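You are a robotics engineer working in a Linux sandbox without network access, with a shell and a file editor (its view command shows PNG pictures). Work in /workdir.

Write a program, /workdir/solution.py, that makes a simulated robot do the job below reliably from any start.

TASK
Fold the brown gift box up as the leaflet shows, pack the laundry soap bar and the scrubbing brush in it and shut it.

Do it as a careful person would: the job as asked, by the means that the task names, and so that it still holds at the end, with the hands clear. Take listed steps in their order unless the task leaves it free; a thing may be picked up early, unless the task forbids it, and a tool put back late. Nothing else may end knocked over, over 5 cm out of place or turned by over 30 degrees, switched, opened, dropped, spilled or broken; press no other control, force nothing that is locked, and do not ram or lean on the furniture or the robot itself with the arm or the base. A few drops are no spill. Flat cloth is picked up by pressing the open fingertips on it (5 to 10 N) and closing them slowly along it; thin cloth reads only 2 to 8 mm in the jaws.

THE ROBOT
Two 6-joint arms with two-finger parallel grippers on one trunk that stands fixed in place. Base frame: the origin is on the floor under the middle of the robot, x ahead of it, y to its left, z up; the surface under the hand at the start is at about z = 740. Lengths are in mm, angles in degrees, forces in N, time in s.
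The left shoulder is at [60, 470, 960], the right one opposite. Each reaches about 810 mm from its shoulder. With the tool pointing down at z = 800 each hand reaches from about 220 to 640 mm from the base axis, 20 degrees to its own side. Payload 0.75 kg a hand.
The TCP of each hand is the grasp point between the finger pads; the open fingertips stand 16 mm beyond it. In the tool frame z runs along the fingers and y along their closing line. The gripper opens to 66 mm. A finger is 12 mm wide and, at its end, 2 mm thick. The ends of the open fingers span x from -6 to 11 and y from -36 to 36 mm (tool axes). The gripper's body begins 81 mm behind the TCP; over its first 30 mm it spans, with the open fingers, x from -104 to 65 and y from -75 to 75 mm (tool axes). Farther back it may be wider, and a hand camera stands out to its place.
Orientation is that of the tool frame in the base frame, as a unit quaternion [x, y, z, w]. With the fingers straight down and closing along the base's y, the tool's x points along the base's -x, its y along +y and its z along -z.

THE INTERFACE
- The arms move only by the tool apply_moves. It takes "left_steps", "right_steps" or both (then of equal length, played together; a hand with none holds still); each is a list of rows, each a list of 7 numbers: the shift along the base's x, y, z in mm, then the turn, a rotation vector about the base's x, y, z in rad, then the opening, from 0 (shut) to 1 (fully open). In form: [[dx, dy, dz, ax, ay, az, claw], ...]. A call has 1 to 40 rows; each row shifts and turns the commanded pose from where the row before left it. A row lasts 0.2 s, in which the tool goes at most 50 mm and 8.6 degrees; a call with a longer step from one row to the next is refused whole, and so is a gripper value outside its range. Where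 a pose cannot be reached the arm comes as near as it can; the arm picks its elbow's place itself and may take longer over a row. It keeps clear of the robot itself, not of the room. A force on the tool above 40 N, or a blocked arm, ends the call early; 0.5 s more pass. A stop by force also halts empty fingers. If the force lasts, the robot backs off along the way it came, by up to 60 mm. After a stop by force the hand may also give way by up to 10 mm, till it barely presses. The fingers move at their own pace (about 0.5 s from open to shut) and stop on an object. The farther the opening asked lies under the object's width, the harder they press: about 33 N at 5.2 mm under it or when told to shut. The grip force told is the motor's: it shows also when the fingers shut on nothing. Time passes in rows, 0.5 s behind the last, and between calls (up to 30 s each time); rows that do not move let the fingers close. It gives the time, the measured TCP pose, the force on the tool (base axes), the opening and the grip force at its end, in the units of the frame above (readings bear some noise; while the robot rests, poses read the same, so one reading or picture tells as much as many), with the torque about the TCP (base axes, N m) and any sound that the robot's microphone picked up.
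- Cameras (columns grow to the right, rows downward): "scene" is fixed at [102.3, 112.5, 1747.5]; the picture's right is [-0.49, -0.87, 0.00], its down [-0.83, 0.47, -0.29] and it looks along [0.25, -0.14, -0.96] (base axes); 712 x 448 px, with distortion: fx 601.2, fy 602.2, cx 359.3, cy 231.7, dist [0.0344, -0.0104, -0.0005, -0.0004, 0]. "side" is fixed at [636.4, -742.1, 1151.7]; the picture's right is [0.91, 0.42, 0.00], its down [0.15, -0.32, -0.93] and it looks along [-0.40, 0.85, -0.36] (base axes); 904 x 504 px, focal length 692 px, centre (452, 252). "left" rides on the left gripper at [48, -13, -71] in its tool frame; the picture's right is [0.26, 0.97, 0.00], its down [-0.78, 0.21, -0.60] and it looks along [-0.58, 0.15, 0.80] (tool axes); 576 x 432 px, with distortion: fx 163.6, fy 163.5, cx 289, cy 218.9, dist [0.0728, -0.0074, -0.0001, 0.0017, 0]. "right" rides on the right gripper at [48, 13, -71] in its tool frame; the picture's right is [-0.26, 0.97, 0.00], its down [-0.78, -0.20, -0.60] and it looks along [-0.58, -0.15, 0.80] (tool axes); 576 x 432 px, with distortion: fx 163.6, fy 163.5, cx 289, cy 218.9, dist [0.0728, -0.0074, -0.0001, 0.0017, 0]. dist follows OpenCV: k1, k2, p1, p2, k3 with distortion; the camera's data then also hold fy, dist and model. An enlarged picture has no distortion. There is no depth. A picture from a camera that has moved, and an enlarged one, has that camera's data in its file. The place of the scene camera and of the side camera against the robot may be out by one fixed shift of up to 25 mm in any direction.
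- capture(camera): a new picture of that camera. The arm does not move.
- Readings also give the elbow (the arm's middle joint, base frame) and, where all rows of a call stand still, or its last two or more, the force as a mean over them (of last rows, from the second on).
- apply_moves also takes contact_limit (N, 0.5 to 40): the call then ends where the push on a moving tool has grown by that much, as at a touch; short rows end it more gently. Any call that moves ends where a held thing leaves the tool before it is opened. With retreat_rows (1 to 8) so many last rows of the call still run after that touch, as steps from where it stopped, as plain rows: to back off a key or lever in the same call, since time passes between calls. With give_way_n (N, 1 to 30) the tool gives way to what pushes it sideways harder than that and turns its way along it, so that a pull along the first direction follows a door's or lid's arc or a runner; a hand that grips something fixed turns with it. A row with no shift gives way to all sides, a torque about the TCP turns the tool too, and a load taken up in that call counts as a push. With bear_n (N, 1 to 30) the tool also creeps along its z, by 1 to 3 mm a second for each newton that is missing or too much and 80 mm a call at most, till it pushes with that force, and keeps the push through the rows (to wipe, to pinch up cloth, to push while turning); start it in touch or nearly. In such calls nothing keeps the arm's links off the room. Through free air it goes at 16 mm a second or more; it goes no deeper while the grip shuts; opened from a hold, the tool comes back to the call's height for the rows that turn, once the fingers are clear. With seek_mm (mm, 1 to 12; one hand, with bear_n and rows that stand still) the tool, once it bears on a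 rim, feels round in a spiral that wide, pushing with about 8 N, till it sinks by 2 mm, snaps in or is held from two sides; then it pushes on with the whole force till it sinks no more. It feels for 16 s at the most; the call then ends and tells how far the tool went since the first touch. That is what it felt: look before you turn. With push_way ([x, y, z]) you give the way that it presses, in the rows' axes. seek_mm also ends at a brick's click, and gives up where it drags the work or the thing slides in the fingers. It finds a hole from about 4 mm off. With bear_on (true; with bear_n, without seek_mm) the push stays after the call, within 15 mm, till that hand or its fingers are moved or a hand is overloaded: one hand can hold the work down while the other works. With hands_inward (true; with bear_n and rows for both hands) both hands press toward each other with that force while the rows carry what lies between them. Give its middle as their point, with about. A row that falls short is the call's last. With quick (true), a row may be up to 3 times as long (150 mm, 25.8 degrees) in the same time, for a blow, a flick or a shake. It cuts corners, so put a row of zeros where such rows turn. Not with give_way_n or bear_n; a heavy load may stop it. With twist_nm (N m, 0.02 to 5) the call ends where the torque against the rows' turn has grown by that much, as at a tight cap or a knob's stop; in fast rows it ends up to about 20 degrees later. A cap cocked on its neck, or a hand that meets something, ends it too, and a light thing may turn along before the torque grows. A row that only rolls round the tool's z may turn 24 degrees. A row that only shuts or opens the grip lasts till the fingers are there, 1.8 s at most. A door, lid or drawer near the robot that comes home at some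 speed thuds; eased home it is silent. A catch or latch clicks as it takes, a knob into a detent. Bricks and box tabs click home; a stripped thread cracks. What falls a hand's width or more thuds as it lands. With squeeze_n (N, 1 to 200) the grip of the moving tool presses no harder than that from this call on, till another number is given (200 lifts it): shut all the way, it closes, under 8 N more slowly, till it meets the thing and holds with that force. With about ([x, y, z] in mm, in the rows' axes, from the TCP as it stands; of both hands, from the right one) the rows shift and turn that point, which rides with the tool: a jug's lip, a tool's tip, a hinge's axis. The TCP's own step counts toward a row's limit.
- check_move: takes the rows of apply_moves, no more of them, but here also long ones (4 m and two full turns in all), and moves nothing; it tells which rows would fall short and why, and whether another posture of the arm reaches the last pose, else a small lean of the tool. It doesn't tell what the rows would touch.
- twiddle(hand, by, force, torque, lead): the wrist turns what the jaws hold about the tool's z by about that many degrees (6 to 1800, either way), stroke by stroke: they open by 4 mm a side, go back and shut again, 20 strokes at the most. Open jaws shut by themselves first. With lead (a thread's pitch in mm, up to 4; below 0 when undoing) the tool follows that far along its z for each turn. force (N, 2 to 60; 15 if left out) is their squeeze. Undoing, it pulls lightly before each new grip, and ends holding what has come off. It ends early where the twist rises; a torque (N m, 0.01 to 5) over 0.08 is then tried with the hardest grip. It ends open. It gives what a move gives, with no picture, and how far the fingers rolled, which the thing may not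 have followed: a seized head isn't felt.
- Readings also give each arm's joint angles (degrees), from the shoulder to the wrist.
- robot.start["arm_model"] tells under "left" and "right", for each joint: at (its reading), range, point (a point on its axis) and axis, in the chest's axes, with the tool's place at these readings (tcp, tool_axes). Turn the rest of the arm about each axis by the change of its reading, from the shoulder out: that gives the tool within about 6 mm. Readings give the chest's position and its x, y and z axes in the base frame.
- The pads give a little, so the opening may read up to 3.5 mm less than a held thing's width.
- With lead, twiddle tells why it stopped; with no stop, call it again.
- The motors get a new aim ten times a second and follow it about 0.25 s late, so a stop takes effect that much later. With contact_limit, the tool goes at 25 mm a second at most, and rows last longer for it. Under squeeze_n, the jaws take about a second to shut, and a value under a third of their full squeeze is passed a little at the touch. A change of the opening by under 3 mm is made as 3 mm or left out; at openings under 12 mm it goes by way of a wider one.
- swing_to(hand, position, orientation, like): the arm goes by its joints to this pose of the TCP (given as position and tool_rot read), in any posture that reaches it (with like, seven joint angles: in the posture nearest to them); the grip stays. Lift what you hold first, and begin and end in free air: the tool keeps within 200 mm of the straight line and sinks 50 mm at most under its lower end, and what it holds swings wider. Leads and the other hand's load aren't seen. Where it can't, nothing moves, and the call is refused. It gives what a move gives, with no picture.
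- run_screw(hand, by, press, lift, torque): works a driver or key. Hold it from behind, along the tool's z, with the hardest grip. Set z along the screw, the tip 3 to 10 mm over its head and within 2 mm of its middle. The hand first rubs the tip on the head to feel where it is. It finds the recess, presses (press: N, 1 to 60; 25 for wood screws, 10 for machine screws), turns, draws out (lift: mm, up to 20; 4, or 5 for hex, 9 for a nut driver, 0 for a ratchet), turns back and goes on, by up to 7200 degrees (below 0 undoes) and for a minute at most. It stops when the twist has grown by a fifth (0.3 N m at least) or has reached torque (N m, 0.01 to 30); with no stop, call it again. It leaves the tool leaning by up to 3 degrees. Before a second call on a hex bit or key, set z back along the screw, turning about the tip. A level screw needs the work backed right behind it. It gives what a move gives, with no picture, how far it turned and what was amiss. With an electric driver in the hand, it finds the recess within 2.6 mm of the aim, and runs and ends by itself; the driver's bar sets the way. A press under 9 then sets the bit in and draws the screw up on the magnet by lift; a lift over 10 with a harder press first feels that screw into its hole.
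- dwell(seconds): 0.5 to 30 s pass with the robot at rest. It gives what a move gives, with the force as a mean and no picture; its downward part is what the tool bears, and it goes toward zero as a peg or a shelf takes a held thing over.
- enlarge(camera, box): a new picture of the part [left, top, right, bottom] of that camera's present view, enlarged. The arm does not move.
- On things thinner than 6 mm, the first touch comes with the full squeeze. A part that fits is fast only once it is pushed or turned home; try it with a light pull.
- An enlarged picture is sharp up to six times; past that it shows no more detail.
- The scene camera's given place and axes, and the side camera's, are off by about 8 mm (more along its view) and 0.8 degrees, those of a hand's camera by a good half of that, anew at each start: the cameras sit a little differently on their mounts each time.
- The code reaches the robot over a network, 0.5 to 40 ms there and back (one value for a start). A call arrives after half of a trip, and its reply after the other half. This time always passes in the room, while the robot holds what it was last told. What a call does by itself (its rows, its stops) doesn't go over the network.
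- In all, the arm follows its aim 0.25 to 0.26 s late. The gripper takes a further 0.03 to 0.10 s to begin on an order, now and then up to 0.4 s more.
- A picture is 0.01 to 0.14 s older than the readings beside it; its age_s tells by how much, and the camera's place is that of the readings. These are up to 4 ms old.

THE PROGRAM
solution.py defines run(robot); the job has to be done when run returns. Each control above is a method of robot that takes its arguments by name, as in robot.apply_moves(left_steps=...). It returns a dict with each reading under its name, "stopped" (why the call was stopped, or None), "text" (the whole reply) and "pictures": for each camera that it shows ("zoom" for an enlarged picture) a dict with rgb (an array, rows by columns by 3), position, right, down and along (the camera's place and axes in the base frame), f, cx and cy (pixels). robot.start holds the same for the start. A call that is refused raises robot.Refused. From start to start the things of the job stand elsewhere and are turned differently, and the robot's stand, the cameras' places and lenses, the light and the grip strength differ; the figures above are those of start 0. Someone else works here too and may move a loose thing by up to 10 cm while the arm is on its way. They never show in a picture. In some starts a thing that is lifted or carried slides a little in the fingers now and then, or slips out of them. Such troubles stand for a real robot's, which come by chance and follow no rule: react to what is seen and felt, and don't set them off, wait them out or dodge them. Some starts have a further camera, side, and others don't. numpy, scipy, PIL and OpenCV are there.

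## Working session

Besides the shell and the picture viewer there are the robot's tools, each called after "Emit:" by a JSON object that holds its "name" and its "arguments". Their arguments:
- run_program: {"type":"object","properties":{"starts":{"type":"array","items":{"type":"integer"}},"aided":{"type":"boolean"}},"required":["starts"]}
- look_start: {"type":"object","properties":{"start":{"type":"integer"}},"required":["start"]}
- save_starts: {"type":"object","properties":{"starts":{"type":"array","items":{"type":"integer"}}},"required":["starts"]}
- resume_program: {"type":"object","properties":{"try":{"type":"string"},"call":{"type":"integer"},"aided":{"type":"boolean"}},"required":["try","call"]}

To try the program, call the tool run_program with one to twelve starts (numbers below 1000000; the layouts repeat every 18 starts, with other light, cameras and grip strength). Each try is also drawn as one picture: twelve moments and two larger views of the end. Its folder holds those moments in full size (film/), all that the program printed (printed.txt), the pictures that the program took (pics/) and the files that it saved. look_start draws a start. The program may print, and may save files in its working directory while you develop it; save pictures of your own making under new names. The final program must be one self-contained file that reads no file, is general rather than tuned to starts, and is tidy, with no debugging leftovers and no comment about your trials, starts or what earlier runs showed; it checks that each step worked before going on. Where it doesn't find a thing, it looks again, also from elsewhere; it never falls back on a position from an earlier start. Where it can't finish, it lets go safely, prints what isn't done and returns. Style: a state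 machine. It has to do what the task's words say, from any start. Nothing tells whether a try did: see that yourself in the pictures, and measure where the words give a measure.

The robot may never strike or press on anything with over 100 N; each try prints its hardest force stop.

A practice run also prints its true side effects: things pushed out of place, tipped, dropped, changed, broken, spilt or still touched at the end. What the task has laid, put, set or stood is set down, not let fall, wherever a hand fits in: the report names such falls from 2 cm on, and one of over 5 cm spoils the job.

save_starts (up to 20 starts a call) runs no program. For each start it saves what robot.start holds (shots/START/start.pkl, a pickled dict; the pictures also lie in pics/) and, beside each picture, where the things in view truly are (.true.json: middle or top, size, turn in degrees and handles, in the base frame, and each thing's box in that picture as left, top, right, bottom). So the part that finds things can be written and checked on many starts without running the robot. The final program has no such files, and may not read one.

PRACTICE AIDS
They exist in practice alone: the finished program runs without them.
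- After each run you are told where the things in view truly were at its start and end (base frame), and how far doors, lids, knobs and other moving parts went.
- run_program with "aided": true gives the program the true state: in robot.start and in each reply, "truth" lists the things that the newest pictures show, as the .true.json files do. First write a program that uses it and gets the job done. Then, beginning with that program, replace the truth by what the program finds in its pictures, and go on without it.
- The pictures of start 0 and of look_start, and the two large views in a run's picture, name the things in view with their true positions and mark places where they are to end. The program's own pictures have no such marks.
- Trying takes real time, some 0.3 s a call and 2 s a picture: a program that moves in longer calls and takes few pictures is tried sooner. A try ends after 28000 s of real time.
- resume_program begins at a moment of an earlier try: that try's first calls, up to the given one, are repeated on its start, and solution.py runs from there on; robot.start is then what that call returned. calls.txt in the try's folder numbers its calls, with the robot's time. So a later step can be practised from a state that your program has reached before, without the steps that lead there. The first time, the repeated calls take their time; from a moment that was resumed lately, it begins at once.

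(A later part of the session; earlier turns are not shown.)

```bash
cd /workdir && ls && wc -l src/*.py dev/*.py
```

```text
dev
pics
runs
shots
solution.py
src
src_bak_053
start0
   267 src/m1_model.py
   231 src/m2_rig.py
   198 src/m3_plan.py
   460 src/m4_vision.py
   524 src/m5_skills.py
   124 src/m6_slide.py
   223 src/m7_job.py
    14 dev/creep.py
    21 dev/dry.py
    19 dev/e1.py
    34 dev/e2.py
    35 dev/e3.py
    23 dev/e4.py
    43 dev/e5.py
    20 dev/e6.py
    10 dev/e7.py
   102 dev/exp2.py
    68 dev/exp_lib.py
    23 dev/feas.py
    12 dev/feas2.py
    20 dev/handview.py
   107 dev/harness.py
    23 dev/id1.py
    15 dev/id2.py
    16 dev/id3.py
    28 dev/id4.py
     6 dev/id5.py
    23 dev/id6.py
    21 dev/id7.py
    11 dev/jl.py
    27 dev/kin.py
    14 dev/lg.py
    19 dev/mont.py
     5 dev/pl.py
     5 dev/resume.py
    14 dev/rt.py
     2 dev/saved.py
    16 dev/sv.py
     6 dev/t1.py
    29 dev/t2.py
    28 dev/t3.py
    33 dev/t4.py
    13 dev/top.py
     9 dev/tr.py
    25 dev/util.py
     6 dev/v1.py
    24 dev/v10.py
    22 dev/v11.py
    12 dev/v12.py
     8 dev/v13.py
    18 dev/v14.py
    31 dev/v2.py
    39 dev/v3.py
    15 dev/v4.py
    28 dev/v5.py
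    48 dev/v6.py
    61 dev/v7.py
    11 dev/v8.py
    14 dev/v9.py
    35 dev/vt.py
  3338 total
```

```bash
cd /workdir && cat src/m1_model.py src/m2_rig.py
```

```text
"""Folds the gift box, packs the soap bar and the brush into it and shuts it.

Lengths are in mm, forces in N, angles in degrees unless a name says otherwise.
Box frame: origin on the table under the middle of the base, y toward the lid, z up.
"""
import functools
import heapq
import itertools
from dataclasses import dataclass, replace

import cv2
import numpy as np
from scipy.spatial.transform import Rotation

HANDS = ("left", "right")
OTHER = {"left": "right", "right": "left"}
X, Y, Z = np.eye(3)
TABLE_Z = 740.0


class Trouble(Exception):
    """A step did not go as it should; the state machine looks again and decides."""


# ---------------------------------------------------------------- small geometry

def sind(a):
    return np.sin(np.radians(a))


def cosd(a):
    return np.cos(np.radians(a))


def unit(v):
    v = np.asarray(v, float)
    return v / np.linalg.norm(v, axis=-1, keepdims=True)


def capped(v, most):
    return v * min(1.0, most / max(np.linalg.norm(v), 1e-9))


def wrap(a):
    return (a + 180.0) % 360.0 - 180.0


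def from_rotvec(v):
    return cv2.Rodrigues(np.asarray(v, float))[0]


def to_rotvec(rot):
    return Rotation.from_matrix(rot).as_rotvec()


def turn(axis, degrees):
    return from_rotvec(np.asarray(axis, float) * np.radians(degrees))


def tool_axes(z, y):
    """The tool's orientation with the fingers along z, closing as nearly as may be along y."""
    z = unit(z)
    y = unit(y - z * (y @ z))
    return np.stack([np.cross(y, z), y, z], 1)


@dataclass
class Frame:
    """A rigid transform."""
    rot: np.ndarray
    origin: np.ndarray

    def __call__(self, points):
        return np.asarray(points, float) @ self.rot.T + self.origin

    def __matmul__(self, inner):
        return Frame(self.rot @ inner.rot, self(inner.origin))

    def inverse(self):
        return Frame(self.rot.T, -self.origin @ self.rot)

    def flat(self):
        """Its place on the table as x, y and yaw."""
        return np.array([*self.origin[:2], np.degrees(np.arctan2(self.rot[1, 0], self.rot[0, 0]))])


def on_table(place):
    return Frame(turn(Z, place[2]), np.array([place[0], place[1], TABLE_Z]))


def cuboid_distance(points, low, high):
    """Signed distance from points to an upright cuboid."""
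    beyond = np.maximum(np.subtract(low, points), np.subtract(points, high))
    return np.linalg.norm(np.maximum(beyond, 0), axis=-1) + np.minimum(beyond.max(-1), 0)


# ---------------------------------------------------------------- the blank

BOARD = 2.8


@dataclass
class Panel:
    """A stiff part of the blank, as it lies flat. Its crease runs across `out`, `at` from the middle."""
    parent: str
    out: np.ndarray
    at: float
    outline: np.ndarray

    @property
    def length(self):
        return (self.outline @ self.out[:2]).max() - self.at


def make_panels():
    def both_halves(half):
        return np.array(half + [(-x, y) for x, y in half[::-1]], float)

    panels = {
        "base": Panel("", Y, 0.0, both_halves([(91.5, -76.5), (91.5, 76.5)])),
        "front wall": Panel("base", -Y, 76.5, both_halves([(93, -133.3), (93, -76.5)])),
        "wall top": Panel("front wall", -Y, 133.3, both_halves([(89.5, -140.2), (89.5, -133.3)])),
        "inner wall": Panel("wall top", -Y, 140.2, both_halves([(86, -195.8), (89, -140.2)])),
        "back wall": Panel("base", Y, 76.5, both_halves([(92, 76.5), (92, 133.8)])),
        "lid": Panel("back wall", Y, 133.8, both_halves([(88, 133.8), (88, 276.8)])),
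        "lid flap": Panel("lid", Y, 276.8, both_halves([(83, 276.8), (73, 325.4)])),
    }
    side = np.array([(91.5, -74.6), (148.6, -74.6), (148.6, 74.6), (91.5, 74.6)])
    ear = np.array([(95.3, 73.2), (147, 73.2), (147, 113), (137.2, 133), (95.3, 133)])
    wing = np.array([(87, 138.8), (106, 146.7), (120.5, 164.5), (136, 193.5), (136, 251), (87, 270.3)])
    for name, s in (("left", -1), ("right", 1)):
        panels[f"{name} side"] = Panel("base", s * X, 91.5, side * (s, 1))
        panels[f"{name} front ear"] = Panel(f"{name} side", -Y, 73.2, ear * (s, -1))
        panels[f"{name} back ear"] = Panel(f"{name} side", Y, 73.2, ear * (s, 1))
        panels[f"{name} lid wing"] = Panel("lid", s * X, 87.0, wing * (s, 1))
    return panels


PANELS = make_panels()
CREASES = [name for name in PANELS if name != "base"]
SIDES = ["left side", "right side"]
EARS = ["left front ear", "right front ear", "left back ear", "right back ear"]
WINGS = ["left lid wing", "right lid wing"]
ROLL = ["front wall", "wall top", "inner wall"]
LID = ["back wall", "lid", "lid flap", *WINGS]


def lineage(name):
    """A panel and those that it hangs on."""
    return [name, *lineage(PANELS[name].parent)] if name else []


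def crease_axis(name):
    """A point on a panel's crease and the direction about which it folds up, on the flat blank."""
    panel = PANELS[name]
    return panel.out * panel.at + Z * BOARD / 2, np.cross(panel.out, Z)


def panel_frames(angles):
    """Where each panel of the flat blank goes, in the box frame, at these crease angles."""
    frames = {"base": Frame(np.eye(3), np.zeros(3))}
    for name in CREASES:
        point, axis = crease_axis(name)
        rot = turn(axis, angles.get(name, 0.0))
        frames[name] = frames[PANELS[name].parent] @ Frame(rot, point - rot @ point)
    return frames


def box_distance(points, angles, skip=()):
    """Distance from points in the box frame to the nearest panel."""
    nearest = np.full(points.shape[:-1], np.inf)
    for name, frame in panel_frames(angles).items():
        if name not in skip:
            outline = PANELS[name].outline
            local = (points - frame.origin) @ frame.rot
            nearest = np.minimum(nearest, cuboid_distance(local, [*outline.min(0), 0], [*outline.max(0), BOARD]))
    return nearest


# ---------------------------------------------------------------- the arms

SHOULDER = {"left": np.array([60.0, 470.0, 960.0]), "right": np.array([60.0, -470.0, 960.0])}
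MIRROR = {"left": -1, "right": 1}
UPPER_ARM, FOREARM, WRIST_TO_TCP, ELBOW_OFFSET = 305.94, 300.0, 199.8, 11.31
JOINT_STIFFNESS = np.array([78.0, 260.0, 210.0, 55.0, 110.0, 20.0])  # N m per rad
JOINT_PLAY = np.array([0.13, 0.8, 0.47, 0.17, 0.26, 0.17])
JOINT_SAG = np.array([0.0, 1.3, 0.15, 0.0, 0.0, 0.0])
JAW = 66.0
TIP = np.array([3.2, 0.0, 16.0])
TRUNK_RADIUS = 85.0
PLATFORM = ([-400, -590, 780], [172, 590, 843])


def arm_forward(hand, q):
    """The TCP's position, the tool's orientation and the Jacobian (m, rad) at six joint angles."""
    s, shoulder = MIRROR[hand], SHOULDER[hand]
    waist = turn(Z, s * q[0])
    elbow = shoulder + waist @ turn(Y, q[1] + ELBOW_OFFSET)[:, 2] * UPPER_ARM
    forearm = waist @ turn(Y, q[1] + q[2])
    wrist = elbow + forearm[:, 2] * FOREARM
    rolled = forearm @ turn(Z, s * q[3])
    rot = rolled @ turn(Y, q[4]) @ turn(Z, s * q[5])
    tcp = wrist + rot[:, 2] * WRIST_TO_TCP
    axes = np.array([s * Z, waist[:, 1], waist[:, 1], s * forearm[:, 2], rolled[:, 1], s * rot[:, 2]])
    levers = (tcp - np.array([shoulder, shoulder, elbow, wrist, wrist, wrist])) / 1000
    return tcp, rot, np.hstack([np.cross(axes, levers), axes]).T


def arm_inverse(hand, tcp, rot):
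    """Joint angles, the stretch from shoulder to wrist, the wrist and the elbow, for arrays of poses."""
    s = MIRROR[hand]
    wrist = tcp - rot[..., 2] * WRIST_TO_TCP
    w = wrist - SHOULDER[hand]
    stretch = np.linalg.norm(w, axis=-1)
    d = np.clip(stretch, 50, UPPER_ARM + FOREARM - 0.1)
    azimuth = np.arctan2(w[..., 1], w[..., 0])
    slope = np.arctan2(np.hypot(w[..., 0], w[..., 1]), w[..., 2])
    upper = slope - np.arccos((UPPER_ARM ** 2 + d ** 2 - FOREARM ** 2) / (2 * UPPER_ARM * d))
    fore = slope + np.arccos((FOREARM ** 2 + d ** 2 - UPPER_ARM ** 2) / (2 * FOREARM * d))
    ca, sa, cf, sf = np.cos(azimuth), np.sin(azimuth), np.cos(fore), np.sin(fore)
    axes = np.stack([np.stack(row, -1) for row in
                     ((ca * cf, sa * cf, -sf), (-sa, ca, 0 * ca), (ca * sf, sa * sf, cf))], -2)
    m = axes @ rot
    upper = upper - np.radians(ELBOW_OFFSET)
    q = np.stack([s * azimuth, upper, fore - upper, s * np.arctan2(m[..., 1, 2], m[..., 0, 2]),
                  np.arccos(np.clip(m[..., 2, 2], -1, 1)), s * np.arctan2(m[..., 2, 1], -m[..., 2, 0])], -1)
    return np.degrees(q), stretch, wrist, wrist - axes[..., 2, :] * FOREARM


# The corners of a fingertip, from the middle of its pad, and the edges that run from them toward the hand.
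FINGER_CORNERS = np.array([(x, y, 0.0) for x in (-6, 6) for y in (0, 2)])
FINGER_EDGES = np.array([(x, y, -1.0) for x in (-0.34, 0.34) for y in (0.1, 0.45)])

# The hand as spheres (x, y, z, radius) in the tool frame. A finger's y counts from its pad's tip.
FINGER_BALLS = np.array([(2, 4.5, -2, 9), (-4, 9, -20, 11), (7, 9, -20, 11), (-13, 15, -46, 14), (15, 15, -46, 14),
                         (0, 17, -66, 18)], float)
BODY_BALLS = np.array([*[(x, y, -88, 18) for x in (-9, 9) for y in (-63, -32, 32, 63)], (0, 0, -90, 24),
                       (48, 0, -86, 19), (-18, 0, -116, 34), (-60, 0, -122, 18), (-86, 0, -116, 26),
                       (-104, 0, -106, 26), (0, 0, -155, 36), (0, 0, -200, 38)], float)
FOREARM_BALLS = np.linspace(0.17, 1, 6)
HAND_RADII = np.concatenate([FINGER_BALLS[:, 3], FINGER_BALLS[:, 3], BODY_BALLS[:, 3]])
ARM_RADII = np.concatenate([HAND_RADII, np.full(len(FOREARM_BALLS), 36.0)])
FINGER_COUNT = 2 * len(FINGER_BALLS)


def hand_balls(tcp, rot, width):
    """The centres of the hand's spheres for arrays of poses and openings."""
    side = np.concatenate([np.ones(len(FINGER_BALLS)), -np.ones(len(FINGER_BALLS)), np.zeros(len(BODY_BALLS))])
    local = np.concatenate([FINGER_BALLS[:, :3], FINGER_BALLS[:, :3] * (1, -1, 1), BODY_BALLS[:, :3]])
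    local = local + np.multiply.outer(np.multiply.outer(np.asarray(width) / 2, side), Y)
    return local @ np.swapaxes(rot, -1, -2) + tcp[..., None, :]


def arm_balls(hand, tcp, rot, width):
    """The centres of the spheres of the hand and the forearm."""
    _, _, wrist, elbow = arm_inverse(hand, tcp, rot)
    forearm = wrist[..., None, :] + (elbow - wrist)[..., None, :] * FOREARM_BALLS[:, None]
    return np.concatenate([hand_balls(tcp, rot, width), forearm], -2)


def arm_gap(one, others):
    """The least gap between one arm's spheres (any number of poses) and each of the other arm's poses."""
    a = one.reshape(-1, 3).astype(np.float32) - np.float32([400, 0, 800])
    b = others.astype(np.float32) - np.float32([400, 0, 800])
    square = (b * b).sum(-1)[..., None] + (a * a).sum(-1) - 2 * b @ a.T
    gaps = np.sqrt(np.maximum(square, 0)) - np.resize(ARM_RADII, len(a)).astype(np.float32)
    return (gaps.min(-1) - ARM_RADII).min(-1)


# ---------------------------------------------------------------- moving the arms

@dataclass
class Pose:
    """A pose of the tool with its opening."""
    tcp: np.ndarray
    rot: np.ndarray
    width: float

    def seen_from(self, frame):
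        return Pose(frame(self.tcp), frame.rot @ self.rot, self.width)

    def shifted(self, by):
        return Pose(self.tcp + by, self.rot, self.width)

    def opened(self, width):
        return Pose(self.tcp, self.rot, width)

    def tip(self, finger=0):
        """The tip of the finger on the tool's +y (1) or -y (-1) side, or the point between the tips."""
        return self.tcp + self.rot @ (TIP + Y * finger * self.width / 2)


def posture(hand, pose):
    """The joint angles and the opening for a pose."""
    return np.append(arm_inverse(hand, pose.tcp, pose.rot)[0], pose.width)


def posed(hand, q):
    return Pose(*arm_forward(hand, q)[:2], q[6])


def tip_at(point, rot, width=0.0, finger=0):
    """The pose that puts a fingertip at a point."""
    return Pose(point - rot @ (TIP + Y * finger * width / 2), rot, width)


def swung(pose, finger, axis, degrees):
    """The pose turned about one of its fingertips."""
    return tip_at(pose.tip(finger), turn(axis, degrees) @ pose.rot, pose.width, finger)


def nudged(frame, by):
    """A frame shifted by the first three numbers and turned about its origin by the last three."""
    return Frame(from_rotvec(np.radians(by[3:])) @ frame.rot, frame.origin + by[:3])


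class Calibration:
    """How an arm truly stands against its readings: offsets of its joints, of its foot and of its camera's mount."""
    SPREAD = np.array([0.6, 0.5, 0.5, 2.0, 2.0, 3.0, 6.0, 3.0, 2.5, 0.25, 0.25, 0.1, 4.3, 3.0, 4.3, 0.4, 0.4, 0.4])
    DRIFT = np.array([0.02, 0.02, 0.02, 0.06, 0.06, 0.06, 0.4, 0.4, 0.4, 0.02, 0.02, 0, 0, 0, 0, 0, 0, 0])
    MOUNT = slice(12, 18)

    def __init__(self, hand, values=np.zeros(18)):
        s, shoulder = MIRROR[hand], Frame(np.eye(3), SHOULDER[hand])
        self.hand, self.offsets = hand, np.append(values[:6], 0)
        self.foot = nudged(shoulder, values[6:12]) @ shoulder.inverse()
        axes = tool_axes((-0.5767, -0.1527 * s, 0.8025), np.array([-0.7758, -0.2052 * s, -0.5966]))
        self.mount = nudged(Frame(axes, np.array([48.0, 13.0 * s, -71.0])), values[self.MOUNT])

    def true_pose(self, read):
        return posed(self.hand, posture(self.hand, read) + self.offsets).seen_from(self.foot)

    def read_posture(self, pose):
        return posture(self.hand, pose.seen_from(self.foot.inverse())) - self.offsets

    def camera(self, pose):
        return Frame(pose.rot, pose.tcp) @ self.mount


class Rig:
    """The robot's two arms.

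    `aim` is where each tool would rest now if nothing touched it. What is `sent` differs from that by the joints'
    sag, and by their friction, which makes each joint trail in the direction of its `lead`.
    """

    def __init__(self, robot):
        self.robot = robot
        self.reply = robot.start
        self.heard = ""
        self.calibration = {hand: Calibration(hand) for hand in HANDS}
        self.aim = {hand: self.pose(hand) for hand in HANDS}
        self.lead = {hand: np.zeros(6) for hand in HANDS}
        self.sent = {hand: self.command(hand) for hand in HANDS}

    def take(self, reply):
        if "left_position" in reply:
            self.reply = reply
            self.heard += reply["text"]
        return reply

    def recalibrate(self, calibration):
        hand = calibration.hand
        self.aim[hand] = calibration.true_pose(posed(hand, self.calibration[hand].read_posture(self.aim[hand])))
        self.calibration[hand] = calibration

    def pose(self, hand):
        return self.calibration[hand].true_pose(self.reading(hand))

    def reading(self, hand):
        rot = Rotation.from_quat(self.reply[f"{hand}_tool_rot"]).as_matrix()
        width = float(np.clip(self.reply[f"{hand}_width"], 0, JAW))
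        return Pose(np.array(self.reply[f"{hand}_position"], float), rot, width)

    def joints(self, hand):
        return np.delete(self.reply[f"{hand}_joint angles"], 2)

    def effort(self, hand):
        """The force with which the tool pushes."""
        return -np.array(self.reply[f"{hand}_force"], float)

    def moment(self, hand):
        return np.array(self.reply[f"{hand}_moment"], float)

    def command(self, hand):
        q = self.calibration[hand].read_posture(self.aim[hand])
        return posed(hand, q + np.append(JOINT_PLAY * self.lead[hand] - JOINT_SAG, 0))

    def next_row(self, hand):
        """The row that takes the command as near to the aim as one row can."""
        last, goal = self.sent[hand], self.command(hand)
        shift, spin = capped(goal.tcp - last.tcp, 49.5), capped(to_rotvec(goal.rot @ last.rot.T), np.radians(8.5))
        self.sent[hand] = Pose(last.tcp + shift, from_rotvec(spin) @ last.rot, goal.width)
        return [*map(float, shift), *map(float, spin), float(np.clip(goal.width / JAW, 0, 1))]

    def rows_to(self, hand, poses, step, angle, stuck):
        rows = []
        for pose in poses:
            start = self.aim[hand]
            shift, spin = pose.tcp - start.tcp, to_rotvec(pose.rot @ start.rot.T)
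            count = int(np.ceil(max(np.linalg.norm(shift) / step, np.degrees(np.linalg.norm(spin)) / angle, 1e-6)))
            for share in np.linspace(0, 1, count + 1)[1:]:
                before = posture(hand, self.aim[hand])
                self.aim[hand] = Pose(start.tcp + shift * share, from_rotvec(spin * share) @ start.rot, pose.width)
                if not stuck:
                    self.lead[hand] = np.clip(self.lead[hand] + 25 * (posture(hand, self.aim[hand]) - before)[:6], -1, 1)
                rows.append(self.next_row(hand))
        while max(map(abs, (row := self.next_row(hand))[:6])) > 1e-4:
            rows.append(row)
        return rows

    def move(self, paths, step=40.0, angle=8.0, stuck=False, **options):
        """Takes the hands through their lists of poses, together. A tool that is stuck only changes its push."""
        rows = {hand: self.rows_to(hand, poses, step, angle, stuck) for hand, poses in paths.items()}
        count = max(map(len, rows.values()))
        for hand in rows:
            rows[hand] += [[0.0] * 6 + [rows[hand][-1][6]]] * (count - len(rows[hand]))
        for first in range(0, count, 40):
            steps = {f"{hand}_steps": part[first:first + 40] for hand, part in rows.items()}
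            reply = self.take(self.robot.apply_moves(**steps, **options))
            if reply["stopped"]:
                for hand in rows:
                    self.sent[hand], self.lead[hand] = self.reading(hand).opened(self.aim[hand].width), np.zeros(6)
                    sagged = posed(hand, posture(hand, self.sent[hand]) + np.append(JOINT_SAG, 0))
                    self.aim[hand] = self.calibration[hand].true_pose(sagged)
                raise Trouble(reply["stopped"])

    def go(self, hand, *poses, **options):
        self.move({hand: poses}, **options)

    def settle(self, *hands, within=1.5, tries=2):
        """In free air: takes the readings as the truth about the aims, and moves again where they are off."""
        goals = {hand: self.aim[hand] for hand in hands}
        for tries_left in range(tries, -1, -1):
            for hand in hands:
                self.aim[hand] = self.pose(hand).opened(goals[hand].width)
                self.sent[hand] = self.command(hand)
            off = {hand: [goal] for hand, goal in goals.items() if np.linalg.norm(goal.tcp - self.aim[hand].tcp) > within}
            if not off or not tries_left:
                return
            self.move(off)

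    def sprung(self, hand, pose, force):
        """The aim at which the soft arm pushes with that much more force than it does at `pose`."""
        jacobian = arm_forward(hand, self.joints(hand))[2]
        give = jacobian @ (jacobian[:3].T @ force / JOINT_STIFFNESS)
        return Pose(pose.tcp + 1000 * give[:3], from_rotvec(give[3:]) @ pose.rot, pose.width)

    def push(self, hand, force):
        self.go(hand, self.sprung(hand, self.aim[hand], force), stuck=True)

    def lag_force(self, hand, goal):
        """How much harder the arm would have to push to get its TCP to a goal."""
        jacobian = arm_forward(hand, self.joints(hand))[2][:3]
        return np.linalg.solve(1000 * jacobian @ (jacobian / JOINT_STIFFNESS).T, goal.tcp - self.pose(hand).tcp)

    def follow(self, hand, path, most=8.0, step=12.0, note=None):
        """Goes through pairs of a pose and the force expected there, and pushes up to `most` harder where it lags."""
        extra = np.zeros(3)
        for pose, force in path:
            self.go(hand, self.sprung(hand, pose, force + extra), step=step)
            extra = capped(extra + 0.6 * self.lag_force(hand, pose), most)
            if note: note(f"lag {np.round(pose.tcp - self.pose(hand).tcp)}")

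    def hold_force(self, hand, force, tries=2, within=2.5):
        """Brings the push of a tool that is stuck on something to this force."""
        for _ in range(tries):
            error = force - self.effort(hand)
            if np.linalg.norm(error) < within:
                return
            self.push(hand, 0.7 * error)

    def touch(self, hand, pose):
        """Comes straight down to a pose, or on beyond it, until a fingertip touches something firm."""
        self.go(hand, pose.shifted(Z * 9), step=25)
        self.settle(hand, tries=0)
        free = self.effort(hand)[2]
        for depth in (1, 5, 9, 13, 17):
            self.go(hand, pose.shifted(-Z * depth), step=5)
            if free - self.effort(hand)[2] > 4.5:
                return
        raise Trouble("the finger found nothing to press on")

    def press_on(self, hand, pose, force):
        self.touch(hand, pose)
        self.hold_force(hand, force, tries=4, within=3.5)

    def lift_off(self, hand, height):
        """Takes the load off a pressing tool, and raises it, slowly at first."""
        here = self.pose(hand).opened(self.aim[hand].width)
        rising = [here.shifted(Z * z) for z in (0, 5, 10, 20, height)]
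        self.go(hand, *rising, step=22)

    def picture(self, camera):
        return self.take(self.robot.capture(camera=camera))["pictures"][camera]

    def enlarged(self, camera, box):
        return self.take(self.robot.enlarge(camera=camera, box=[int(side) for side in box]))["pictures"]["zoom"]
```

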